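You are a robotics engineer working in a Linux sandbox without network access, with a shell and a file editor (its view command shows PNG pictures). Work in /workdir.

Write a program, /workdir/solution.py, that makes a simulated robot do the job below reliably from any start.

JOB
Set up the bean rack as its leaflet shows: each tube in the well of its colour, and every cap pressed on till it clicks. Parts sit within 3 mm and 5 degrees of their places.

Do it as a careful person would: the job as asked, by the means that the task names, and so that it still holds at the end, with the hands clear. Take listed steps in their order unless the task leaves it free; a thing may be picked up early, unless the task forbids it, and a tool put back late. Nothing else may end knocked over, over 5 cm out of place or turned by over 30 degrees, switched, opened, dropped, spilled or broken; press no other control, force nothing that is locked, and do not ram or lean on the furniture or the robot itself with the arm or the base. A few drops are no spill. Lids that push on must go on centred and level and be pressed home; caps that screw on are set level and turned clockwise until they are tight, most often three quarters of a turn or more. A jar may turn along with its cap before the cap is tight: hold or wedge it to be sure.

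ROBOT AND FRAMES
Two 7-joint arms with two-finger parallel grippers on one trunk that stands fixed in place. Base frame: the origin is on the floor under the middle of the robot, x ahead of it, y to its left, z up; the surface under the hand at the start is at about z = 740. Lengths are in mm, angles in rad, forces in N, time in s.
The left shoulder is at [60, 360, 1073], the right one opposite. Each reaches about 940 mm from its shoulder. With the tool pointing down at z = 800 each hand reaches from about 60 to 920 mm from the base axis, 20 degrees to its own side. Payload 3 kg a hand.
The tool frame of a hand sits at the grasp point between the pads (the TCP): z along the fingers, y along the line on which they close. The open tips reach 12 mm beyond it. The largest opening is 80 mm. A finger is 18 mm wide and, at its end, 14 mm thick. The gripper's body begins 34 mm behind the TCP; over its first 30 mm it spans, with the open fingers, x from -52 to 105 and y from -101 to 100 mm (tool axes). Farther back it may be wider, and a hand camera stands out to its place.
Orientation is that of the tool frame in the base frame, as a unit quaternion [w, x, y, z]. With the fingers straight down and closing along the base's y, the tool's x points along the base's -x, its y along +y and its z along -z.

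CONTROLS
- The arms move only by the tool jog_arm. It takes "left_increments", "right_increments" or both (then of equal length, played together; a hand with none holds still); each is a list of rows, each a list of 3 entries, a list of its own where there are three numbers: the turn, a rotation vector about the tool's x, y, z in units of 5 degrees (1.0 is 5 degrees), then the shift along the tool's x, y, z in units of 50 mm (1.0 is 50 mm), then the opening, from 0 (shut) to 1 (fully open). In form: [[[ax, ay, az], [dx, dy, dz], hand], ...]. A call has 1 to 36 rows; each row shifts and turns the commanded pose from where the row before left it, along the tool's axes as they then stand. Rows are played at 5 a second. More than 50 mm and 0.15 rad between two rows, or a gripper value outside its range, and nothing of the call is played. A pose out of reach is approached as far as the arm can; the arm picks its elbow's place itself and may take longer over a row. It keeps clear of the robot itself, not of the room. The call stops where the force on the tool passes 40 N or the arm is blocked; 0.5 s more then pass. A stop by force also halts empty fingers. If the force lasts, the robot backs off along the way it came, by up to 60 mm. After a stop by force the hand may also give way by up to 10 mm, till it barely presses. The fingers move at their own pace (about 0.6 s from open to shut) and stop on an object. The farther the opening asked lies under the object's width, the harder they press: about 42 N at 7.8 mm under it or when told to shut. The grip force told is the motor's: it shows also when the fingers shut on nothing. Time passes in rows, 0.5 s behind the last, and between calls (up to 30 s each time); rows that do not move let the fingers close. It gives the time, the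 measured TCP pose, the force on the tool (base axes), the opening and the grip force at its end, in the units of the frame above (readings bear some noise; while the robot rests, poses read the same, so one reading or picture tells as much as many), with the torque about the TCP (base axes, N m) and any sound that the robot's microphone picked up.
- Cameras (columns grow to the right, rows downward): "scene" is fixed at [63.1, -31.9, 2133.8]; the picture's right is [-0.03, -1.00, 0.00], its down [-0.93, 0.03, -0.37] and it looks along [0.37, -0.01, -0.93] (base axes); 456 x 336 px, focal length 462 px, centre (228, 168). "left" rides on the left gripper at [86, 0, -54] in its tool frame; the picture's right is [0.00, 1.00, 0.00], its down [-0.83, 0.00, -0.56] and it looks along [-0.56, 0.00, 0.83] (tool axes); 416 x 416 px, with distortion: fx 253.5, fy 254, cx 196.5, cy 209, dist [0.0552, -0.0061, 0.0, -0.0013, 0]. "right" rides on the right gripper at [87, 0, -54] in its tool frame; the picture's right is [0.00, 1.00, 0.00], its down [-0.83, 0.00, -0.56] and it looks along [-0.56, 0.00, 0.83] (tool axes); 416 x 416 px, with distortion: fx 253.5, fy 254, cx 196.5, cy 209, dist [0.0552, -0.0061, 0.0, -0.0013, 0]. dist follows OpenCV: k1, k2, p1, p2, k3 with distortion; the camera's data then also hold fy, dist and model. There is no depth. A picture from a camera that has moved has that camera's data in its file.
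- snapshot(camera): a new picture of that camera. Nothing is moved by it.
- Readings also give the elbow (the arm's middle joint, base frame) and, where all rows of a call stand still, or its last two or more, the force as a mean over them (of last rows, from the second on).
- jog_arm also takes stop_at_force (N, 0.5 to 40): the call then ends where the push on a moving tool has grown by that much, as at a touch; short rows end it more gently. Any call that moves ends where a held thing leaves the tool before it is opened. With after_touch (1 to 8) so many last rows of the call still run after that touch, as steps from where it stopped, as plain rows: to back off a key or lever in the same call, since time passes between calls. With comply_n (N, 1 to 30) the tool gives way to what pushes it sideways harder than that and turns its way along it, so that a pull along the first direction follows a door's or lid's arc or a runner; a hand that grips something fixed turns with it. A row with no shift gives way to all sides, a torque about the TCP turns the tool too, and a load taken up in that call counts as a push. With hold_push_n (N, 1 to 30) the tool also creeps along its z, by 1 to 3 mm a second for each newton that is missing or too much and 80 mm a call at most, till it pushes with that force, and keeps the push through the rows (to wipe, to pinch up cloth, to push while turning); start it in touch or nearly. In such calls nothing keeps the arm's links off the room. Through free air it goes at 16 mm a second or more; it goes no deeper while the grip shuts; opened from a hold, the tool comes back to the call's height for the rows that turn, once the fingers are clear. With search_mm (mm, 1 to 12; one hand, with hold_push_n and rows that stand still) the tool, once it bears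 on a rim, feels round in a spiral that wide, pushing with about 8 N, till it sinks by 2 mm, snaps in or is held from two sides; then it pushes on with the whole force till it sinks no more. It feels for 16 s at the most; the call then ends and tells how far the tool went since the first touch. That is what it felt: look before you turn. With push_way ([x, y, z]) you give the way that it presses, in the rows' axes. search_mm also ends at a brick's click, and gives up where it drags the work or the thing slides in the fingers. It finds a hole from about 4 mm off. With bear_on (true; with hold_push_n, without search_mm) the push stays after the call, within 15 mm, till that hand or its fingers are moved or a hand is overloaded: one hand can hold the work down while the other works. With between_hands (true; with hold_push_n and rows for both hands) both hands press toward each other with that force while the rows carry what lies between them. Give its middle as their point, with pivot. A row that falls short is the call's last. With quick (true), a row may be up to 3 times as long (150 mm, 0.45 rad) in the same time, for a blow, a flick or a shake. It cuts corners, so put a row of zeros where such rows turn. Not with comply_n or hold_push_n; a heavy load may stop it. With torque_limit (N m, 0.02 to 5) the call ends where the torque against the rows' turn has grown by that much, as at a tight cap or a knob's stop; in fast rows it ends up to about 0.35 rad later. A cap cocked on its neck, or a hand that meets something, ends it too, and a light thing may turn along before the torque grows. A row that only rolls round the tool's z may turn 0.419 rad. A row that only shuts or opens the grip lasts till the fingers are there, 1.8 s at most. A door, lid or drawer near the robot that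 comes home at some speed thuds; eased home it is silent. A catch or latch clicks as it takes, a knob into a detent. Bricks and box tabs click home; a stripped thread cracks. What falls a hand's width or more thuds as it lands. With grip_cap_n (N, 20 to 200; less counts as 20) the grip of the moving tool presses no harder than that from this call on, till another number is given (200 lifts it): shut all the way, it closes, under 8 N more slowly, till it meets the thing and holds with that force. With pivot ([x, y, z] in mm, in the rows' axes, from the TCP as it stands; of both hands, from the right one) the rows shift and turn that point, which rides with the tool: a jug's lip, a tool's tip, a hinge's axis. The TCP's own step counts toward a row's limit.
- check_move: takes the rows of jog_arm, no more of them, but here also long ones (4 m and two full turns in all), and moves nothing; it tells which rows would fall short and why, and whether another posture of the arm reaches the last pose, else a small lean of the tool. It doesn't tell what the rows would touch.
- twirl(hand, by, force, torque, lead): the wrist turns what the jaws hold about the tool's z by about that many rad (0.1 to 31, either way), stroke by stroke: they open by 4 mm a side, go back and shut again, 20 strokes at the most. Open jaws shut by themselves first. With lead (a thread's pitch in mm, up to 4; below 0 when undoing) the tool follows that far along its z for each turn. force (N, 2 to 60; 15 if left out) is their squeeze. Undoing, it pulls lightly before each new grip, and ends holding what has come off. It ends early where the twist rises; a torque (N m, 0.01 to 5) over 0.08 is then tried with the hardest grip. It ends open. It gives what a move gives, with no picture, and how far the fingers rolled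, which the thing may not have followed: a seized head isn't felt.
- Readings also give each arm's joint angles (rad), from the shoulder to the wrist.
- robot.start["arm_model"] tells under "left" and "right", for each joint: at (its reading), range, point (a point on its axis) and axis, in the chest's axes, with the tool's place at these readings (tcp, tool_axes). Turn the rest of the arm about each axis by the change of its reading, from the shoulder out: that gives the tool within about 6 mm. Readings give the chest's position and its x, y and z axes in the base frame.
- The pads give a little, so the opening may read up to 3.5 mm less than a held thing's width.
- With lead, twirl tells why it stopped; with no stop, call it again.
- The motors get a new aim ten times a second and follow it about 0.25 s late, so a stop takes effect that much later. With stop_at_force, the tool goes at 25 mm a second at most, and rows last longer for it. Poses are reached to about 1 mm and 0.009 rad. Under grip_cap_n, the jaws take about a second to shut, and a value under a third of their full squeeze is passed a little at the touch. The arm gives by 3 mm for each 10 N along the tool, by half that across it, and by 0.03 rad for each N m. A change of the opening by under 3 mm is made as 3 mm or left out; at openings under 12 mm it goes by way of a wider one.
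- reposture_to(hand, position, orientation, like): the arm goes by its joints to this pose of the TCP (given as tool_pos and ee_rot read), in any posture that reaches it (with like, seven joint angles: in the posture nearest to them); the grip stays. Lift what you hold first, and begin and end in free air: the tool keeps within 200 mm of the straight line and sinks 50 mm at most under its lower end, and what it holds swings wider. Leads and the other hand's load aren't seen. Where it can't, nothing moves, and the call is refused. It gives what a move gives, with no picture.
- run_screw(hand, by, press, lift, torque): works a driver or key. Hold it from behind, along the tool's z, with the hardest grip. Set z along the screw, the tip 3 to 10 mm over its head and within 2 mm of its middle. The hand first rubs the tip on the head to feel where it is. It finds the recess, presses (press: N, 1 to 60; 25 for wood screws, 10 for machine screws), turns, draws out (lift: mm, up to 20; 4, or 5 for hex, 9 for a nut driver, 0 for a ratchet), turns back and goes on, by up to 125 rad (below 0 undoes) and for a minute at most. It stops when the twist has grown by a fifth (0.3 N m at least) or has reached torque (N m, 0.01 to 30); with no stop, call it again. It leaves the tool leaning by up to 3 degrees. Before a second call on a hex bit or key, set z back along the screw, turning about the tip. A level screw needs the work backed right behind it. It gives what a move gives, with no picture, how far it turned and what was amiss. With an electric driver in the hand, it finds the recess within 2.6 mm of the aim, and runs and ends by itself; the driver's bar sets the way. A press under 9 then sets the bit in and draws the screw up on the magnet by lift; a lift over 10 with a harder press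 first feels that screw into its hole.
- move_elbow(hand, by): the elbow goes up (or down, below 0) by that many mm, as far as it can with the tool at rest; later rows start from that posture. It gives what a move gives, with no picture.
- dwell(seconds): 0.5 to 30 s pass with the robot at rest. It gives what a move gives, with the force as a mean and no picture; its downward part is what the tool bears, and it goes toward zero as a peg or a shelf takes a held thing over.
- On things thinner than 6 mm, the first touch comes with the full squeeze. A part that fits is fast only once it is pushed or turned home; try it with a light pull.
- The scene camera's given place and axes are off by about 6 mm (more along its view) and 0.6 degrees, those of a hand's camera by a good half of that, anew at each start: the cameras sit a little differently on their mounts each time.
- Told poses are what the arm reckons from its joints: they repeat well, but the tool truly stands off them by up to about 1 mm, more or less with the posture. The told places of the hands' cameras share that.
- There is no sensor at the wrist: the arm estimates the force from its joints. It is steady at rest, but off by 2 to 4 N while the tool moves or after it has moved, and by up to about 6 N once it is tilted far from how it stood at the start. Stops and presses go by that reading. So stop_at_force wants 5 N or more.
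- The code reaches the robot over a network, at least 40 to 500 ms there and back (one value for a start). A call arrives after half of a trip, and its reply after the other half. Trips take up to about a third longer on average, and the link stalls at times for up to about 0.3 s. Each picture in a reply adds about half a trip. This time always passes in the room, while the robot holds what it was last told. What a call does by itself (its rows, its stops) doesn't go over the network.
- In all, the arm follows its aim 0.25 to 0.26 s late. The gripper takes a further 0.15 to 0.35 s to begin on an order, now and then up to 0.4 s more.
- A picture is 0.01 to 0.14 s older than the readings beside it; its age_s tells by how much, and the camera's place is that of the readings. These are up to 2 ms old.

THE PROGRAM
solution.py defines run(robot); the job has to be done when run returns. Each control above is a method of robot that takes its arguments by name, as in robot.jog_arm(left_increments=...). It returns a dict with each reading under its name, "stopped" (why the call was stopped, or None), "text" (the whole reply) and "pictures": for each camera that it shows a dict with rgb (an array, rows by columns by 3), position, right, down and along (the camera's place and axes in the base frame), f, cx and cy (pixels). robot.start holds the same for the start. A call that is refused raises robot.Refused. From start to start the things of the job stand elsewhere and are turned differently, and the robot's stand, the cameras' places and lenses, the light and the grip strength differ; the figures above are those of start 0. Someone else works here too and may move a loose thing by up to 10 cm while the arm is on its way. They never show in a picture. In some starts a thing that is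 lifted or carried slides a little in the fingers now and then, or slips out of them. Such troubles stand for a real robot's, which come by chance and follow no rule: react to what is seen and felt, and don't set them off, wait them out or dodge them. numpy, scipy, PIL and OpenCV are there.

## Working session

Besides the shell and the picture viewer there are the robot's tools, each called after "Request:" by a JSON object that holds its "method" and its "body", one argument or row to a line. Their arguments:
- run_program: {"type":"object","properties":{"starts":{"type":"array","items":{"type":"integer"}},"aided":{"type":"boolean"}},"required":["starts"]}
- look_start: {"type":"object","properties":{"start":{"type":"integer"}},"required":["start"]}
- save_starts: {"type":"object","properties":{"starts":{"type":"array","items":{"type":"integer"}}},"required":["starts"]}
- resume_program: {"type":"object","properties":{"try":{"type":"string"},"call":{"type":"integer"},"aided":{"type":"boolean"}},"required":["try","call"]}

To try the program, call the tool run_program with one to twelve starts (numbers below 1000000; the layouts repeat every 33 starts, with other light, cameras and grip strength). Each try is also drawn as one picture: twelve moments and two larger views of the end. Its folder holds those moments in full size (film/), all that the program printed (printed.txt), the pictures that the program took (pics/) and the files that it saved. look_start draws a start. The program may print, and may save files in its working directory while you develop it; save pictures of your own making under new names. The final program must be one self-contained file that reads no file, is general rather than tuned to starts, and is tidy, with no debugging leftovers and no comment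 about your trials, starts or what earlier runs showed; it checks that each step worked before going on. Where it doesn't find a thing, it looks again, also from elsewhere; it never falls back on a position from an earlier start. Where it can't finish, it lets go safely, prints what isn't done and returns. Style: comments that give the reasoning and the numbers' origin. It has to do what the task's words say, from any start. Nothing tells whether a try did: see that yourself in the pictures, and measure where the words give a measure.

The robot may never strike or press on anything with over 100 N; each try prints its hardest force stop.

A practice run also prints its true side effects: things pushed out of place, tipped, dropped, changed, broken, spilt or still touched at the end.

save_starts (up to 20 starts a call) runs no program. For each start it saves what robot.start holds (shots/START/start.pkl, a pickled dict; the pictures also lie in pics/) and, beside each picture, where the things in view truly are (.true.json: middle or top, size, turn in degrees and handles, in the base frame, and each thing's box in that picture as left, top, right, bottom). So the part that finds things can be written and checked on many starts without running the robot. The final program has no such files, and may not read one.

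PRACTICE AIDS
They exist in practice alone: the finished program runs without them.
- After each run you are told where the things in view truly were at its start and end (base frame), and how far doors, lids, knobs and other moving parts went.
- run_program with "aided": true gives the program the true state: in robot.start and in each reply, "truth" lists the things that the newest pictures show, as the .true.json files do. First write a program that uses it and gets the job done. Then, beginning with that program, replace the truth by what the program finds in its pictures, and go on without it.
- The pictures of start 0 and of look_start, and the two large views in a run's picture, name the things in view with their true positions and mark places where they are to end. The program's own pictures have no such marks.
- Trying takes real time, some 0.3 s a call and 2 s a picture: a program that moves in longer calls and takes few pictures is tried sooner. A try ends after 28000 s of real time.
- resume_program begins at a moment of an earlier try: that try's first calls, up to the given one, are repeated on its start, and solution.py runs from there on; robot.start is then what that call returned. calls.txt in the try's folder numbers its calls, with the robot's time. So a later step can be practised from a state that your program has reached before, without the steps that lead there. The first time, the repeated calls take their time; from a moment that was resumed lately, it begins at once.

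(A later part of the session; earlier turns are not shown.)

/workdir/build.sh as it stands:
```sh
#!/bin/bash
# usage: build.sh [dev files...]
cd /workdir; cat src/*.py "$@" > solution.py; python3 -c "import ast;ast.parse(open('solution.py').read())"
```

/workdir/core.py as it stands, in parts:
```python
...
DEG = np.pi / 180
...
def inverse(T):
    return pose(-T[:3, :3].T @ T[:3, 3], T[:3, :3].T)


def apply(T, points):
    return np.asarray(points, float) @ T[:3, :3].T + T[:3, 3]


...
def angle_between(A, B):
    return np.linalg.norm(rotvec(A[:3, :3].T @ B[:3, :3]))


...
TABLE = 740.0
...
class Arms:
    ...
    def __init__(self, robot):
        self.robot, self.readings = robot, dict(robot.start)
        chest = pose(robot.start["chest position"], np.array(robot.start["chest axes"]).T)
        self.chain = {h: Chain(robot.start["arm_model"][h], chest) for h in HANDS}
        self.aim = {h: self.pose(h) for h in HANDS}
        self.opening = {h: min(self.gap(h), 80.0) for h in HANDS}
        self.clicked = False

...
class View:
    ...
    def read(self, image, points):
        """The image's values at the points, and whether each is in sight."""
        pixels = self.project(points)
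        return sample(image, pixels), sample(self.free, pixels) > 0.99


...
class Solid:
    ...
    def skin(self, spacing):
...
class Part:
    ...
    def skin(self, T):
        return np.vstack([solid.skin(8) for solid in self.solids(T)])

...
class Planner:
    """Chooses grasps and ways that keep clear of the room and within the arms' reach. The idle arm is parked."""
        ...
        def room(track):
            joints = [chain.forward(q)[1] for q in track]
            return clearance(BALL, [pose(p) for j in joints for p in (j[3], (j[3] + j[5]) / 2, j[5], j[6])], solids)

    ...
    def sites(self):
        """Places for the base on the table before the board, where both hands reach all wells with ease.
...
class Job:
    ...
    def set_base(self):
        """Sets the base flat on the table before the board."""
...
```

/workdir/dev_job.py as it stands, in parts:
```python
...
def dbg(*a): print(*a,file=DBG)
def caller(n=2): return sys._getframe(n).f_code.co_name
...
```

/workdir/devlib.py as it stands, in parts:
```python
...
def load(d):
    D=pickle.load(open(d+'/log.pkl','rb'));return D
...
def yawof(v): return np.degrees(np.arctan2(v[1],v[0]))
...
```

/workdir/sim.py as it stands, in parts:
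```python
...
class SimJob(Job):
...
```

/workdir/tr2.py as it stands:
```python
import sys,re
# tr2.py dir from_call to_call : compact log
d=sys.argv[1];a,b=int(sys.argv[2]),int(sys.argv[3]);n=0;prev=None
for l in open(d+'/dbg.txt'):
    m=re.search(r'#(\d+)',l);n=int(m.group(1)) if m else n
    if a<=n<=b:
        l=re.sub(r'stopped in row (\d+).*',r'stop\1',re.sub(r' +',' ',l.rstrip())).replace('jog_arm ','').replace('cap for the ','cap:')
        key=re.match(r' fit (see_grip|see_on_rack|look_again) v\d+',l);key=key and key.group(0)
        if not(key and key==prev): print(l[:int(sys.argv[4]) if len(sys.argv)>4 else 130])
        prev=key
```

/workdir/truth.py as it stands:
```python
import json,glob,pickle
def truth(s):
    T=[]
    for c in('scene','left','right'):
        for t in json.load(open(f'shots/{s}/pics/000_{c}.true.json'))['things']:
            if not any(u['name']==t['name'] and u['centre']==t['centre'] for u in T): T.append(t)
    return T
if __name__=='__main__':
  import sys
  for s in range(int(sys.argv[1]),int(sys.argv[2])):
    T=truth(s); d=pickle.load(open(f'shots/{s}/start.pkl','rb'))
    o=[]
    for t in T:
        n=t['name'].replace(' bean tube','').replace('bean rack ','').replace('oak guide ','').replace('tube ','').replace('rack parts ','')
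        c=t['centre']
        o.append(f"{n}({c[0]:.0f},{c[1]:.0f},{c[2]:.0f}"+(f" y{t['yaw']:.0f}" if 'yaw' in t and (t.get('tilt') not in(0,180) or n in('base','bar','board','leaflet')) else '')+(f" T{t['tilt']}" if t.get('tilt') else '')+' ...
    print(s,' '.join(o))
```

```bash
cd /workdir && cat src/d_find.py
```

```text
# ---------------------------------------------------------------- finding the things
# Each search projects the pictures onto a plan of the table, guesses poses there, and fits them to the edges.

CELL = 3.0  # about what a pixel covers at the far side of a survey picture
WORK_AREA = ((180, -560), (1060, 620))  # a little more than the hands reach
GRID = np.stack(np.meshgrid(*[np.arange(low, high, CELL) for low, high in np.transpose(WORK_AREA)]), -1)
LEVEL = np.array([30, 30, 0.5, 0.2 * DEG, 0.2 * DEG, 0.3])  # slack of a thing that stands flat at a known height


def level(height):
    """The cells of the table's plan, at this height."""
    return np.dstack([GRID, np.full(GRID.shape[:2], height)])


def on_plan(image, points):
    return sample(image, (points[..., :2] - WORK_AREA[0]) / CELL)


def fuse(views, height, measure):
    """A plan of measure(view, pixels), averaged over the views; steep views count the most, and one alone less."""
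    points, total, weight = level(height), 0, 0.15
    for view in views:
        pixels = view.project(points)
        share = cv2.erode(sample(view.free, pixels), np.ones((15, 15))) * unit(view.camera[:3, 3] - points)[..., 2] ** 2
        total, weight = total + share * measure(view, pixels), weight + share
    return (total / weight).astype(np.float32)


def peaks(image, height, least, count):
    top = (image == maximum_filter(image, 9)) & (image > least)
    return level(height)[top][np.argsort(-image[top])[:count]]


def annulus_mean(image, inner, outer):
    n = int(outer / CELL)
    radius = CELL * np.hypot(*np.mgrid[-n:n + 1, -n:n + 1])
    kernel = ((radius >= inner) & (radius <= outer)).astype(np.float32)
    return cv2.filter2D(image, -1, kernel / kernel.sum())


def around(image, radius, count):
    """The plan's values at so many points on a circle round each cell."""
    steps = [np.round(heading(a)[:2] * radius / CELL).astype(int) for a in np.arange(count) * 2 * np.pi / count]
    return np.array([np.roll(image, step, (0, 1)) for step in steps])


def stripes(image):
    """How much of the plan's value goes on to both sides, which a spot of a cap's or a hole's size does not."""
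    return np.minimum(*np.split(around(image, 26, 24), 2)).max(0)


def wood_plan(views, height):
    return fuse(views, height, lambda view, pixels: sample(view.wood, pixels))


def find_board(views):
    """The board, as the rectangle that has no wood just inside its edge and wood just outside."""
    wood = wood_plan(views, BOARD - 6)
    offsets = CELL * np.dstack(np.mgrid[-115:116, -115:116][::-1])
    best = -1.0, None
    for yaw in np.arange(-178, 0, 4) * DEG:
        beyond = (np.abs(offsets @ turn(Z * yaw)[:2, :2]) - BOARD_HALF).max(2)
        kernel = (np.sign(beyond) * (np.abs(beyond) < 24)).astype(np.float32)
        match = cv2.filter2D(wood, -1, kernel / (kernel > 0).sum(), borderType=cv2.BORDER_CONSTANT)
        if match.max() > best[0]:
            best = match.max(), pose(level(BOARD).reshape(-1, 3)[match.argmax()], turn(Z * yaw))
    return fit(views, board_outline, best[1], LEVEL, (14, 10, 6, 4)).T if best[0] > 0.25 else None


def find_leaflet(views, board):
    """The leaflet behind the board, as the sheet that has wood before its foot and beside its lower corners."""
    up = np.array([0, np.sin(LEAFLET_LEAN), np.cos(LEAFLET_LEAN)])
    edge = [(X * x, up, -Y) for x in np.linspace(-190, 190, 8)]
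    edge += [(X * side * LEAFLET_HALF_WIDTH + up * height, -X * side, X * side)
             for side in (-1, 1) for height in (20, 50, 80, 110)]
    probes = np.array([[point + 7 * inward for point, inward, _ in edge], [point + 7 * out for point, _, out in edge]])

    def best_of(start, xs, ys, yaws):
        poses = np.array([start @ pose((x, y, 0), turn(Z * yaw)) for x, y, yaw in itertools.product(xs, ys, yaws)])
        points = np.einsum("nij,skj->nski", poses[:, :3, :3], probes) + poses[:, None, None, :3, 3]
        total, weight = 0, 1
        for view in views:
            wood, seen = view.read(view.wood, points)
            total, weight = total + seen.all(1) * (wood[:, 1] - wood[:, 0]), weight + seen.all(1)
        scores = (total / weight).mean(1)
        return scores.max(), poses[scores.argmax()]

    behind = board @ pose((0, BOARD_HALF[1], TABLE - BOARD))
    _, T = best_of(behind, np.arange(-500, 501, 12), np.arange(5, 130, 10), np.array([-4, 0, 4]) * DEG)
    score, T = best_of(T, np.arange(-16, 17, 4), np.arange(-12, 13, 3), np.arange(-4, 5) * DEG)
    return T if score > 0.15 else None


def best_rows(maps, height):
    """Rows of five marks a pitch apart, mark k being read in maps[k]: (score, pose of the middle), the best first."""
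    ways, rows = np.array([heading(a) for a in np.arange(0, 360, 2) * DEG]), []
    for k, image in enumerate(maps):
        for peak in peaks(image, height, 0.03, 16):
            marks = [on_plan(m, peak + ways * PITCH * (j - k)).clip(0) for j, m in enumerate(maps)]
            scores = np.sqrt(marks).mean(0)
            way = ways[scores.argmax()]
            rows.append((scores.max(), pose(peak + way * PITCH * (2 - k), axes(Z, way))))
    rows.sort(key=lambda row: -row[0])
    return [row for k, row in enumerate(rows) if all(distance(row[1], T) > 15 for _, T in rows[:k])]


def find_base(views, outline, last_seen):
    """The base, by its row of coloured labels. The bands of tubes in it make a row too, which lies to one side."""
    slack, reaches = (20, 20, 6, 0.07, 0.07, 0.1), (12, 10, 8, 5, 3)
    rows, results = [], [] if last_seen is None else [fit(views, outline, last_seen, LEVEL, reaches[2:])]
    for support in (BOARD, TABLE):
        height = support + BASE_HEIGHT - WELL_DEPTH
        maps = [annulus_mean(fuse(views, height, lambda v, pixels: sample(v.paint[c], pixels)), 0, 9) for c in COLOURS]
        rows += best_rows(maps, height)[:1]
    for aside, (score, row) in itertools.product((0, 14, -14, 28, -28, 42, -42, 56, -56, 70, -70), rows):
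        if score > 0.3 and (aside == 0 or best_pose(results, 0.5) is None):
            results.append(fit(views, outline, row @ pose((0, aside - LABEL_Y, WELL_DEPTH)), slack, reaches))
    return best_pose(results, 0.22)  # until the cameras are calibrated, as little as a third may match


def find_bar(views, base):
    """The loose bar, by its row of holes: dark spots in wood, or on the table just their rims."""
    def holes(view, pixels):
        light = sample(view.light, pixels)
        depth = annulus_mean(light, 18, 22) - annulus_mean(light, 0, 14)
        return np.clip(depth, 0, 0.6) * annulus_mean(sample(view.wood, pixels), 18, 22) ** 2

    rows, results = [], []
    for height in (BAR_ON_RESTS, BOARD + BAR_THICK, TABLE + BAR_THICK, base[2, 3] + PIN_TOP + BAR_THICK / 2):
        local = apply(inverse(base), level(height))
        off_block = (np.abs(local[..., 0]) > 130) | (np.abs(local[..., 1]) > 25) | (local[..., 2] > SHOULDER)
        plan = fuse(views, height, holes)
        rows.append(best_rows([(plan - stripes(plan)) * off_block] * 5, height))
    # If it has fallen, it may lean on something, and then its holes stand out less.
    for rank, along, roll in itertools.product(range(2), (0, -PITCH, PITCH), (0, -50, 50)):
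        for _, row in [found[rank] for found in rows if len(found) > rank]:
            bar = fit(views, bar_outline, row @ pose(X * along, turn(X * roll * DEG)), FREE, (12, 10, 8, 6))
            if bar.points > 150 and distance(bar.T, base) > 15 and bar.T[2, 3] > TABLE + 5:  # not the base's wells
                results.append(bar)
        if best_pose(results, 0.8) is not None:
            break
    return best_pose(results, 0.5)


def band_scores(views, colour, poses):
    """For each pose, how well the band would be of the colour and its surroundings not: 0 to 1."""
    middles, axis = np.array([T[:3, 3] for T in poses]), np.array([T[:3, 2] for T in poses])
    # (angle round the tube from the eye, radius, height)
    inside = [(a, TUBE_RADIUS, z) for a in (-0.8, 0, 0.8) for z in np.linspace(BAND[0] + 5, BAND[1] - 5, 5)]
    outside = [(a, TUBE_RADIUS + 6, z) for a in (-1.5, 1.5) for z in np.linspace(BAND[0] + 5, BAND[1] - 5, 3)]
    outside += [(a, TUBE_RADIUS, z) for a in (-0.5, 0, 0.5) for z in (BAND[0] - 8, BAND[1] + 8)]
    angle, radius, height = np.array(inside + outside).T[..., None]
    total, weight = 0, 0.2
    for view in views:
        sight = unit(view.camera[:3, 3] - middles)
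        across = np.cross(axis, sight)
        side, front = unit(across)[:, None], unit(np.cross(across, axis))[:, None]
        paint, seen = view.read(view.paint[colour], middles[:, None] + height * axis[:, None]
                                + radius * (np.cos(angle) * front + np.sin(angle) * side))
        share = seen.all(1) * (across ** 2).sum(1) * np.minimum(view.scale(middles), 1)
        score = paint[:, :len(inside)].mean(1) - 1.5 * paint[:, len(inside):].mean(1)
        total, weight = total + share * score.clip(0), weight + share
    return total / weight


def foil_end_lead(views, T):
    """Above 0 if T's z points to the foil: 15 mm beyond the band it is clear there, and dark with beans below."""
    middle, axis, total, weight = apply(T, Z * BAND_MIDDLE), T[:3, 2], 0, 0.02
    for view in views:
        side = unit(np.cross(axis, view.camera[:3, 3] - middle))
        front, levels, squareness = np.cross(side, axis), [], 1
        for end in (1, -1):
            tip = middle + end * axis * (BAND[1] - BAND_MIDDLE + 15.5)
            slant = end * axis @ unit(view.camera[:3, 3] - tip)
            # Seen aslant, the beans reach farthest on the tube's near or far side.
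            outermost = -front * np.clip(30 * slant, -11, 11)
            probes = [tip + outermost + axis * along + side * across for along in (-2, 2) for across in (-6, 0, 6)]
            levels.append(view.read(view.red, np.array(probes)))
            squareness *= 1 - slant ** 2
        if levels[0][1].all() and levels[1][1].all():
            share = (squareness * min(view.scale(middle), 1.5)) ** 2
            total, weight = total + share * (np.median(levels[0][0]) - np.median(levels[1][0])), weight + share
    return total / weight


def shows_foil(view, T):
    """Whether the end that T's z points to is the foil: that shines, while the bottom is as dark as the beans."""
    end = view.read(view.light, apply(T, np.vstack([ring(radius, TUBE_HALF)[0] for radius in (3, 6, 9, 11)])))[0]
    wall = ring(TUBE_RADIUS, BAND[1] + 4)
    beans = view.read(view.light, apply(T, wall[0][faces(wall, inverse(T)[:3] @ view.camera[:, 3])]))[0]
    return len(beans) == 0 or np.percentile(end, 96) - np.percentile(beans, 15) > 0.45


def stands_on_its_foil(views, colour, seat):
    """Whether the tube in the rack is upside down, which puts the upper edge of its band 8 mm lower."""
    def edge(eye):
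        return tube_outline(colour, in_rack=True)(eye)[2:]

    upright, reversed_ = (fit(views, edge, shifted(seat, -Z * drop), (0.8, 0.8, 1, DEG, DEG, DEG), (3, 2, 1.5))
                          for drop in (0, sum(BAND)))
    return reversed_.points > 5 and reversed_.share > upright.share + 0.45


def is_upright(T):
    return T[2, 2] > 0.7


def settle_tube(views, colour, T, reaches=(12, 8, 5, 3, 2)):
    """Fits a tube near T. A lying one gets its z towards the foil."""
    if is_upright(T):
        return fit(views, tube_outline(colour), pose(T[:3, 3]), (30, 30, 1.5, 0.5 * DEG, 0.5 * DEG, 0.01), reaches)
    tube = fit(views, tube_outline(colour), T, (30, 30, 3, 0.3, 0.3, 0.5), reaches)
    return tube._replace(T=tube.T @ TUBE_REVERSED) if foil_end_lead(views, tube.T) < 0 else tube


def find_tube(views, colour):
    """A loose tube, by its band: each patch of the colour suggests poses, and all views judge them."""
    guesses = []
    for view in views:
        mask = (view.paint[colour] * view.free > 0.5).astype(np.uint8)
        mask = cv2.morphologyEx(mask, cv2.MORPH_CLOSE, np.ones((3, 3)))
        _, _, stats, centroids = cv2.connectedComponentsWithStats(mask)
        for area, pixel in zip(stats[1:, cv2.CC_STAT_AREA], centroids[1:]):
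            spot = view.on_level(pixel, BOARD + 20)
            inside = (spot[:2] > WORK_AREA[0]).all() and (spot[:2] < WORK_AREA[1]).all()
            if inside and 250 < area / view.scale(spot) ** 2 < 4500:  # a band shows 30 x 53 mm, more when it stands
                for support in (TABLE, BOARD):
                    # What shows of a standing band lies 12 mm before the tube's axis on average.
                    front = view.on_level(pixel, support + TUBE_HALF + BAND_MIDDLE)
                    guesses.append(pose(front + 12 * unit((front - view.camera[:3, 3]) * (1, 1, 0)) - Z * BAND_MIDDLE))
                    middle = view.on_level(pixel, support + TUBE_RADIUS + 6) - 6 * Z
                    guesses += [pose(middle - heading(a) * BAND_MIDDLE, axes(heading(a), Z))
                                for a in np.arange(0, 180, 15) * DEG]
    if not guesses:
        return None
    tried, results = [], []
    for k in np.argsort(-band_scores(views, colour, guesses)):
        if len(tried) < 5 and all(np.linalg.norm(guesses[k][:3, 3] - T[:3, 3]) > 12 for T in tried):
            tried.append(guesses[k])
            tube = settle_tube(views, colour, guesses[k])
            results.append(tube._replace(share=tube.share * band_scores(views, colour, [tube.T])[0]))
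    return best_pose(results, 0.15)


def hollowness(views, T):
    """Above 0 if T's z points to the cap's open end, where the rim is lighter than what lies within."""
    total, weight = 0, 0.05
    for view in views:
        facing = T[:3, 2] @ unit(view.camera[:3, 3] - T[:3, 3])
        radii = (CAP_RADIUS - 1.3, CAP_RADIUS - 2.3, CAP_BORE - 3, CAP_BORE - 6)
        light, seen = view.read(view.light, apply(T, [ring(r, np.sign(facing) * CAP_HALF)[0] for r in radii]))
        seen = seen.all(0)
        if seen.mean() > 0.6:
            contrast = np.median((light[:2].max(0) - light[2:].min(0))[seen])
            share = (facing * min(view.scale(T[:3, 3]), 2)) ** 2
            total, weight = total + share * np.sign(facing) * (contrast - 0.08), weight + share
    return total / weight


def settle_cap(views, T):
    """Fits a cap near T, with its z towards the closed end. One that is nearly flat stands on the table or board."""
    T, share, points = fit(views, cap_outline, T, (30, 30, 8, 0.3, 0.3, 0.3), (10, 8, 5, 3, 2, 1.5))
    support = min(TABLE, BOARD, key=lambda height: abs(T[2, 3] - CAP_HALF - height))
    tilt = np.arccos(min(1, abs(T[2, 2])))
    if tilt < 14 * DEG and abs(T[2, 3] - CAP_HALF - support) < 4:
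        T = pose((T[0, 3], T[1, 3], support + CAP_HALF))
    elif 24 * DEG < tilt < 58 * DEG and abs(T[2, 3] - LEANING_HEIGHT) < 7:
        # Its shaded wall hardly shows, which makes it look steeper than it can be.
        frame = pose((T[0, 3], T[1, 3], LEANING_HEIGHT), axes(Z, T[:3, 2] * np.sign(T[2, 2])))
        T = fit(views, cap_outline, frame @ pose(R=turn(Y * LEANING_TILT)), (30, 30, 0.3, 3 * DEG, 0.3 * DEG, 0.3),
                (8, 5, 3, 2, 1.5), frame).T
    return Fit(T @ REVERSED if hollowness(views, T) > 0 else T, share, points)


def find_caps(views, board, taken):
    """The poses of loose caps, the surest first. `taken` tells for points whether another thing is there."""
    def stands_out(view, pixels):
        # A cap is lighter than the board and less brown than the table, to nearly all sides.
        maps = [annulus_mean(sample(m, pixels), 0, 9) for m in (view.red, view.blue)]
        red, blue = (m - around(m, 33, 8) for m in maps)
        return np.clip(np.sort(np.maximum(blue, 2 * (blue - red)), 0)[1:4].mean(0), 0, 0.6)

    def ridges(view, pixels):
        thin = cv2.morphologyEx(view.light, cv2.MORPH_TOPHAT, np.ones((7, 7)))
        return sample(cv2.dilate(np.minimum(thin, 0.4), np.ones((3, 3))), pixels)

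    height = TABLE + 20  # between the tops of caps on the table and the middles of those on the board
    blobs, found = fuse(views, height, stands_out), []
    blobs = annulus_mean(np.sort(around(blobs, 7, 8), 0)[1] - 0.7 * stripes(blobs), 0, 5)  # a cap fills a disc
    spots = [spot for spot in peaks(blobs, height, 0.05, 60) if not taken(spot)][:16]
    for support in (TABLE, BOARD):  # of one that is upside down, just the thin rim may stand out
        rings = np.sort(around(fuse(views, support + 2 * CAP_HALF, ridges), (CAP_RADIUS + CAP_BORE) / 2, 16), 0)[3]
        spots += [spot for spot in peaks(rings, height, 0.08, 30) if not taken(spot)][:4]
    for spot in spots:
        if any(np.linalg.norm(cap.T[:2, 3] - spot[:2]) < 20 for cap in found):
            continue
        near = [v for v in views if v.scale(spot) > 0.45 and v.read(v.free, spot)[1]]
        local = apply(inverse(board), spot)
        beyond = np.abs(local[:2]) - BOARD_HALF
        guesses = [pose(spot + Z * (support + CAP_HALF - height)) for support, possible in
                   ((BOARD, beyond.max() < 8), (TABLE, beyond.max() > 8)) if possible]
        if abs(beyond.max()) < 30:  # it may lean on the board's edge
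            outward = board[:3, beyond.argmax()] * np.sign(local[beyond.argmax()])
            guesses.append(pose(spot, axes(Z + 0.7 * outward, outward)))
        results = [settle_cap(near, T) for T in guesses if near]
        if best_pose(results, 0.7) is None:  # or lie on its side
            results += [settle_cap(near, pose(spot + Z * (guesses[0][2, 3] + CAP_HALF - height), axes(heading(a), Z)))
                        for a in np.arange(0, 180, 45) * DEG if near]
        cap = best_match(results)
        if cap.share > 0.68 and cap.points > 60 and cap.T[2, 3] < BOARD + 35 and not taken(cap.T[:3, 3]):
            found.append(cap)
    poses = [cap.T for cap in sorted(found, key=lambda cap: -cap.share)]
    return [T for k, T in enumerate(poses) if all(distance(T, other) > 25 for other in poses[:k])]
```

```bash
cd /workdir && python3 - <<'E'
import pickle
s=pickle.load(open('shots/29/start.pkl','rb'))
import numpy as np
def conv(o):
    if isinstance(o,dict): return {k:conv(v) for k,v in o.items()}
    if isinstance(o,np.ndarray): return o.tolist()
    return o
open('dev_resume.py','w').write('''
ARM_MODEL=%r
_run=run
def run(robot):
    if 'arm_model' not in robot.start: robot.start['arm_model']=ARM_MODEL
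    _run(robot)
_put=Planner.put
def put(self,part,places,hand,state,grip,*a):
    r=_put(self,part,places,hand,state,grip,*a)
    if part is self.room.base and caller()=='line_up':
        dbg('    put base',len(places),r is not None)
        pickle.dump((self.room.board,self.room.leaflet,self.room.wood,{x.name:(x.T,x.hand,x.grip,x.seated) for x in self.room.parts},hand,tuple(state)),open('case.pkl','wb'))
    return r
Planner.put=put
CAP=75
'''%conv(s['arm_model']))
E
./build.sh dev_job.py dev_resume.py
```

```text
(no output)
```

Request:
{"method": "resume_program", "body": {
  "try": "023_start1019",
  "call": 55,
  "aided": true
}}

```text
start 1019: the program ran to its end; ended at 387 s after 75 calls; force stops 0; side effects: none; picture: runs/025_start1019/film.png
truly, at the start (base frame, mm): bean rack base middle [699.0, 50.0, 788.0], turned -90.0 degrees; oak guide bar middle [565.0, 50.0, 770.0], turned -90.0 degrees; red bean tube middle [461.0, 114.0, 788.0], turned 7.0 degrees; yellow bean tube middle [688.0, 271.0, 803.0], turned -152.0 degrees; green bean tube middle [459.0, 234.0, 788.0], turned 135.0 degrees; blue bean tube middle [623.0, 78.0, 804.0], turned -21.0 degrees; purple bean tube middle [844.0, 282.0, 755.0], turned -90.0 degrees; tube cap middle [785.0, 129.0, 757.0], turned 80.0 degrees; tube cap middle [526.0, -173.0, 765.0], turned 17.0 degrees; tube cap middle [498.0, -4.0, 758.0], turned 44.0 degrees; tube cap middle [507.0, -234.0, 758.0], turned 72.0 degrees; tube cap middle [497.0, -99.0, 758.0], turned 22.0 degrees; bean rack leaflet middle [899.0, -182.0, 873.0], turned -89.0 degrees; rack parts board middle [640.0, 50.0, 752.0], turned -90.0 degrees; red napkin middle [603.0, -429.0, 748.0], its own corners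 [[572.0, -302.0, 741.0], [641.0, -484.0, 754.0], [619.0, -382.0, 755.0], [730.0, -435.0, 749.0]], 36% lying open
truly, at the end (base frame, mm): bean rack base middle [404.0, 21.0, 782.0], turned -71.0 degrees; oak guide bar middle [467.0, 45.0, 745.0], turned -86.0 degrees; red bean tube middle [279.0, 86.0, 755.0], turned -82.0 degrees; yellow bean tube middle [688.0, 271.0, 804.0], turned -152.0 degrees; green bean tube middle [459.0, 234.0, 788.0], turned 135.0 degrees; blue bean tube middle [580.0, 300.0, 804.0], turned -20.0 degrees; purple bean tube middle [844.0, 282.0, 755.0], turned -90.0 degrees; tube cap middle [785.0, 129.0, 757.0], turned 80.0 degrees; tube cap middle [526.0, -173.0, 765.0], turned 17.0 degrees; tube cap middle [290.0, -39.0, 749.0], turned 21.0 degrees; tube cap middle [507.0, -234.0, 758.0], turned 72.0 degrees; tube cap middle [422.0, -110.0, 749.0], turned 33.0 degrees; bean rack leaflet middle [899.0, -182.0, 873.0], turned -89.0 degrees; red napkin middle [603.0, -429.0, 748.0], its own corners [[572.0, -302.0, 741.0], [641.0, -484.0, 754.0], [619.0, -382.0, 755.0], [730.0, -435.0, 749.0]], 36% lying open; rack parts board middle [640.0, 50.0, 752.0], turned -90.0 degrees
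Looking again, as the base could not be set down
call cap
```

```bash
cd /workdir && python3 tr2.py runs/025_start1019 0 80 230 | head -50
```

```text
#0 t154 survey
 bas[428 29 769]z1.0 gui[468 45 750]z1.0 red[279 86 755]z0.0 yel[689 271 804]z1.0 gre[460 234 788]z1.0 blu[581 301 804]z1.0 pur[846 281 755]z-0.0 cap[ 508 -235 757]z0.8 cap[ 527 -173 765]z1.0 cap[785 129 757]z0.8 cap[375 -15 749]z
#47 t288 step base
 #50 t327 close_on base left [427.4 29.6 776.8] y-72 l4
 #53 left [427.8 29.8 773.8] F[1.8 0.2 1.8] gap58.0 stop6
 gap 45.8 grip [-0.3 0. 6.3] q [ 0.2 0.5 0.4 2.4 -0.6 0.3 -0.1]
 put base 0 False
 !! step Trouble('the base could not be set down')
#56 t338 survey
 #56 t338 leave base
 put base 0 False
 #57 left [428.4 29.1 917.7] F[ 1.8 -0.2 0.5] gap0.0 stop8
 !! leave Trouble('the base has left the fingers')
END calls 76 clock 386.4 pics 31 cpu 56
```

View /workdir/runs/025_start1019/film.png

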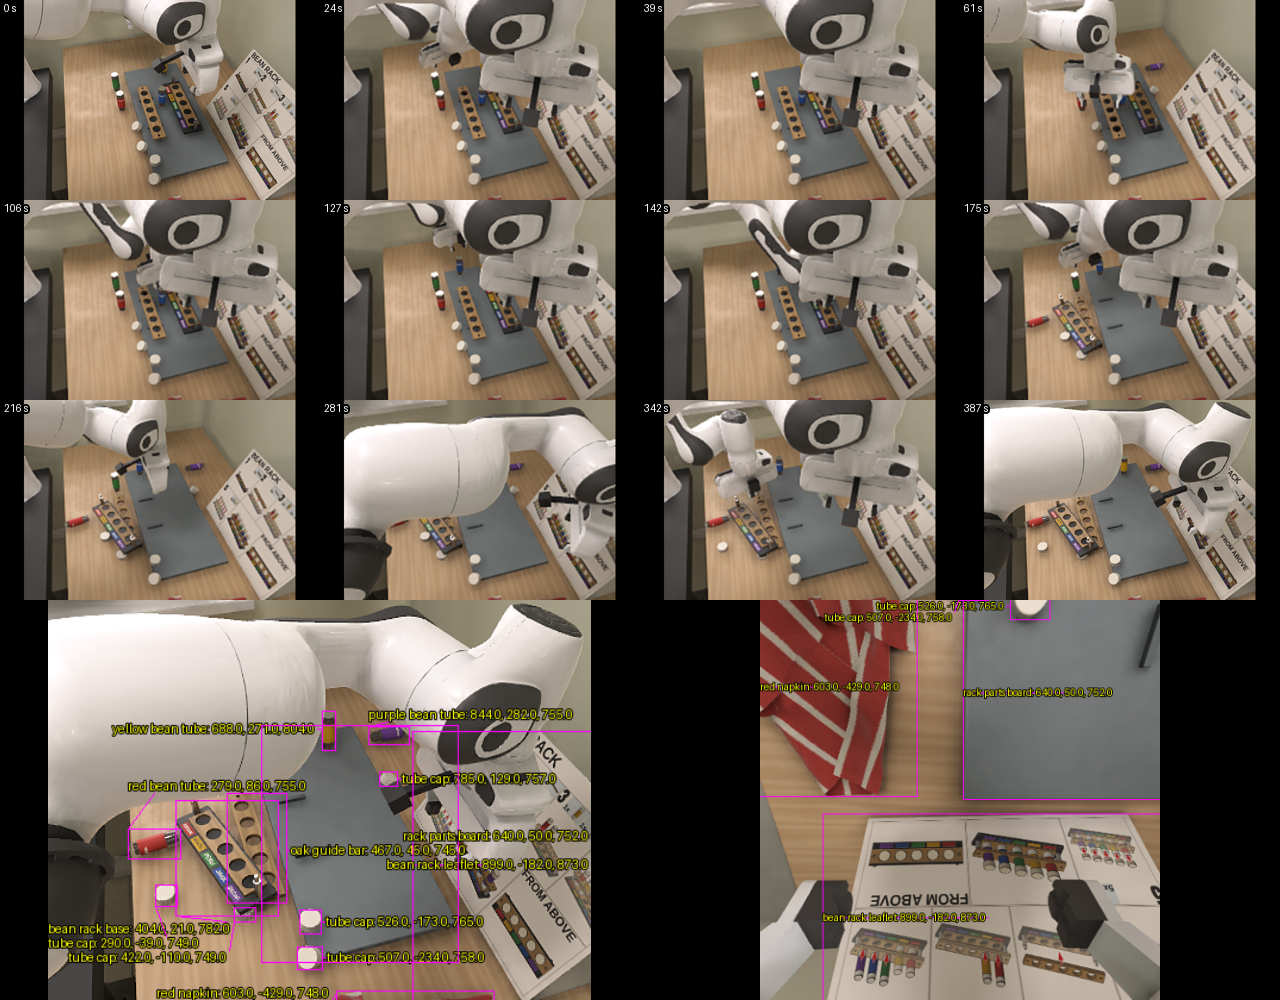

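```bash
cd /workdir && cat > t36.py <<'E'
from devlib import *
import collections,os
rows=[];lifts=collections.Counter();drops=collections.Counter()
for d in sorted(glob.glob('runs/0[12]*')):
    if not os.path.exists(d+'/log.pkl') or not os.path.exists(d+'/dbg.txt'): continue
    txt=open(d+'/dbg.txt').read()
    if 'DROP' in txt or int(d[5:8])<13: continue
    try: L=load(d)['log']
    except Exception: continue
    ev=[]
    for a,b in zip(L,L[1:]):
        if 'parts' not in a: break
        for n,(T,h,g,s) in a['parts'].items():
            T2,h2,g2,s2=b['parts'][n]
            if h and h2==h:
                dd=g2[:3,3]-g[:3,3];an=angle_between(g,g2)/DEG
                if np.linalg.norm(dd)>2.5 or an>4: ev.append(f"{n[:3]} d{dd.round(0)} a{an:.0f}")
    for m in re.finditer(r"close_on (\w+)",txt): lifts[m.group(1) if m.group(1) in('base','guide','cap') else 'tube']+=1
    dr=re.findall(r"!! step Trouble\('the (\w+).*has left",txt)
    for x in dr: drops[x if x in('base','guide','cap') else 'tube']+=1
    if ev or dr: print(d[5:],dr,ev)
print(lifts,drops)
E
OMP_NUM_THREADS=1 python3 t36.py | cut -c1-260
```

```text
017_start66 ['base', 'cap'] ['yel d[0. 1. 4.] a12', 'yel d[0. 0. 1.] a8']
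017_start67 [] ['pur d[ 3. -0. -0.] a2', 'cap d[ 4.  1. -1.] a19']
017_start69 ['yellow', 'yellow', 'blue'] []
017_start72 ['guide'] []
017_start73 [] ['cap d[ 4. -0. -3.] a22']
017_start75 ['blue'] ['gui d[-0.  1.  3.] a2', 'cap d[14. -1. -7.] a3', 'cap d[-7.  1.  3.] a15']
017_start76 [] ['cap d[ 5.  1. -1.] a6']
017_start77 ['base'] ['pur d[ 4. -0.  4.] a11', 'pur d[-3. -0.  4.] a5', 'pur d[ 0. -0.  2.] a7']
018_start81 [] ['red d[ 7. -1. -7.] a16', 'red d[-13.   1.  14.] a18', 'cap d[4. 1. 0.] a22', 'cap d[-2.  1.  3.] a2']
018_start82 ['base', 'guide', 'red'] []
018_start85 [] ['cap d[-2.  1.  2.] a1']
018_start86 [] ['cap d[ 5. -1. 13.] a2', 'cap d[ -5.   1. -13.] a2', 'cap d[-3.  1.  2.] a2']
018_start87 ['yellow', 'blue'] ['cap d[-1. -0.  5.] a24']
018_start88 ['base'] ['red d[0. 1. 7.] a0']
020_start102 [] ['yel d[3. 0. 7.] a2']
020_start107 ['base', 'base'] []
020_start109 [] ['pur d[ 2.  0. 10.] a0']
020_start123 ['purple'] ['cap d[ 4. -0. -0.] a26']
020_start126 [] ['cap d[-2.  1.  2.] a1']
020_start129 ['base'] []
021_start101 ['green'] ['gui d[-1.  0.  4.] a0', 'gre d[ 4.  0. 14.] a0']
021_start103 ['red', 'yellow', 'cap'] ['cap d[-9. -0.  7.] a15', 'cap d[11.  1. -8.] a18', 'cap d[-4. -0.  5.] a5']
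021_start99 [] ['cap d[-3. -0.  1.] a1']
022_start113 ['cap'] []
022_start119 ['base'] ['gui d[0. 0. 5.] a0', 'yel d[0. 1. 8.] a0', 'cap d[-3.  1.  1.] a1', 'cap d[ 4.  0. -7.] a3']
022_start120 ['purple'] []
022_start121 ['base'] []
024_start1019 [] ['yel d[0. 1. 9.] a0', 'cap d[ 6.  2. -4.] a2']
Counter({'tube': 465, 'cap': 308, 'base': 73, 'guide': 62}) Counter({'tube': 12, 'base': 9, 'cap': 3, 'guide': 2})
```

```bash
cd /workdir && cat > t37.py <<'E'
from sim import *
def f(n):
    J=SimJob(n);b=J.room.base;rec=[]
    _c=J.carry
    def carry(h,path):
        if b.hand: rec.extend((b.skin(T@b.grip)[:,2].min()-TABLE) for T in path)
        return _c(h,path)
    J.carry=carry
    loc=apply(inverse(J.room.board),b.T[:3,3]);yaw=yawof((inverse(J.room.board)@b.T)[:3,0]);tilt=np.degrees(np.arccos(b.T[2,2]))
    ns=len(J.planner.sites())
    J.set_base()
    return f"{n}: from {loc.round(0)} yaw{yaw:.0f} t{tilt:.0f} sites{ns} to {apply(inverse(J.room.board),b.T[:3,3]).round(0)[:2]} rows{len(rec)} top{max(rec):.0f} high{sum(r>70 for r in rec)} {' '.join(J.out)[:90]}"
if __name__=='__main__':
    for r in Pool(2).imap(f,range(33)): print(r,flush=True)
E
OMP_NUM_THREADS=1 python3 t37.py
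```

```text
0: from [-0. 65. 18.] yaw0 t0 sites8 to [  25. -305.] rows37 top68 high0 bas:Ly-91l0 >y-91l0
1: from [-6. 54. 18.] yaw-155 t0 sites8 to [   0. -320.] rows43 top128 high30 bas:Ly-65l0 >y-90l0
2: from [  2. 111.  18.] yaw-93 t1 sites8 to [  -0. -305.] rows46 top127 high33 bas:Ry-3l1 >y90l0
3: from [-49.  94.  18.] yaw9 t0 sites8 to [ 100. -305.] rows44 top108 high31 ROOM(bas) yel:Ly-75l0 LEAVE >y-75l0 @390,300 bas:Ly-81l0 >y-90l0
4: from [-1. 65. 18.] yaw0 t0 sites8 to [   0. -305.] rows37 top68 high0 bas:Ry90l0 >y90l0
5: from [-78. 144.  16.] yaw88 t5 sites8 to [ -75. -335.] rows51 top145 high37 bas:Ly-0l1 >y-88l6
6: from [ 0. 65. 18.] yaw0 t0 sites8 to [ -50. -305.] rows43 top128 high30 bas:Ry90l0 >y90l0
7: from [ 0. 65. 18.] yaw0 t0 sites8 to [  50. -305.] rows37 top68 high0 bas:Ly-90l0 >y-90l0
8: from [-55. 134.  17.] yaw98 t6 sites8 to [ -50. -305.] rows49 top146 high35 ROOM(bas) blu:Ly-75l0 LEAVE >y-75l0 @425,233 bas:Ry9l1 >y91l6
9: from [ 0. 65. 18.] yaw0 t0 sites8 to [  50. -305.] rows43 top128 high30 bas:Ly-90l0 >y-90l0
10: from [ 7. 84. 18.] yaw-170 t0 sites8 to [ 100. -305.] rows39 top68 high0 ROOM(bas) pur:Ly-75l0 LEAVE >y-75l0 @485,300 bas:Ly-80l6 >y-90l6
11: from [-17.  67.  18.] yaw-3 t0 sites8 to [   0. -305.] rows43 top128 high30 bas:Ry86l0 >y89l0
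12: from [ 0. 65. 18.] yaw0 t0 sites8 to [  50. -305.] rows43 top128 high30 bas:Ly-90l6 >y-90l6
13: from [-74. 126.  17.] yaw84 t1 sites8 to [ -50. -305.] rows48 top147 high35 bas:Ly-6l5 >y-90l6
14: from [ 0. 65. 18.] yaw0 t0 sites8 to [ -25. -305.] rows37 top68 high0 bas:Ly-89l0 >y-89l0
15: from [-73. 123.  18.] yaw1 t4 sites8 to [ 125. -320.] rows49 top127 high36 bas:Ly-89l4 >y-90l0
16: from [-51.  89.  18.] yaw-177 t0 sites8 to [ -50. -335.] rows46 top128 high33 bas:Ly-87l0 >y-90l0
17: from [-12.  95.  18.] yaw-172 t0 sites8 to [ -50. -335.] rows46 top128 high33 bas:Ry98l0 >y90l0
18: from [10. 99. 18.] yaw2 t0 sites8 to [  50. -305.] rows45 top128 high32 bas:Ly-88l0 >y-90l0
19: from [ 0. 65. 18.] yaw0 t0 sites8 to [ 100. -305.] rows38 top68 high0 bas:Ly-90l0 >y-90l0
20: from [-50.  84.  18.] yaw4 t0 sites8 to [   0. -305.] rows36 top48 high0 bas:Ly-86l0 >y-90l0
21: from [-15.  77.  18.] yaw-175 t0 sites8 to [   0. -305.] rows44 top128 high31 bas:Ly-84l0 >y-89l0
22: from [ 0. 65. 18.] yaw0 t0 sites8 to [  75. -305.] rows43 top128 high30 bas:Ly-89l6 >y-89l6
23: from [-0. 65. 18.] yaw0 t0 sites8 to [   0. -305.] rows43 top128 high30 bas:Ly-91l0 >y-91l0
24: from [ 0. 65. 18.] yaw0 t0 sites8 to [  50. -305.] rows43 top128 high30 bas:Ly-90l0 >y-90l0
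25: from [ 0. 65. 18.] yaw0 t0 sites8 to [ -25. -305.] rows37 top68 high0 ROOM(bas) blu:Ly-30l24 LEAVE >y-120l24 @383,278 R bas:Ry91l0 >y91l0
26: from [ 0. 65. 18.] yaw0 t0 sites8 to [  50. -305.] rows35 top48 high0 bas:Ly-90l0 >y-90l0
27: from [ 1. 65. 18.] yaw0 t0 sites8 to [ -25. -335.] rows36 top68 high0 ROOM(bas) SHOVEly-178l35[841.5   3.4 781.5] bas:Ly-88l6 >y-88l6
28: from [ 0. 65. 18.] yaw0 t0 sites8 to [  50. -305.] rows35 top48 high0 bas:Ly-90l0 >y-90l0
29: from [ 0. 65. 18.] yaw0 t0 sites8 to [  50. -305.] rows43 top128 high30 ROOM(bas) blu:Ly-75l0 LEAVE >y-75l0 @580,300 bas:Ly-90l0 >y-90l0
30: from [-76. 109.  18.] yaw92 t1 sites8 to [ -25. -305.] rows48 top147 high35 ROOM(bas) blu:Ly-60l0 LEAVE >y-60l0 @493,276 bas:Ly2l5 >y-90l6
31: from [-1. 65. 18.] yaw0 t0 sites8 to [ -50. -305.] rows37 top68 high0 bas:Ry91l0 >y91l0
32: from [-1. 65. 18.] yaw0 t0 sites8 to [ -50. -305.] rows35 top48 high0 bas:Ry90l0 >y90l0
```

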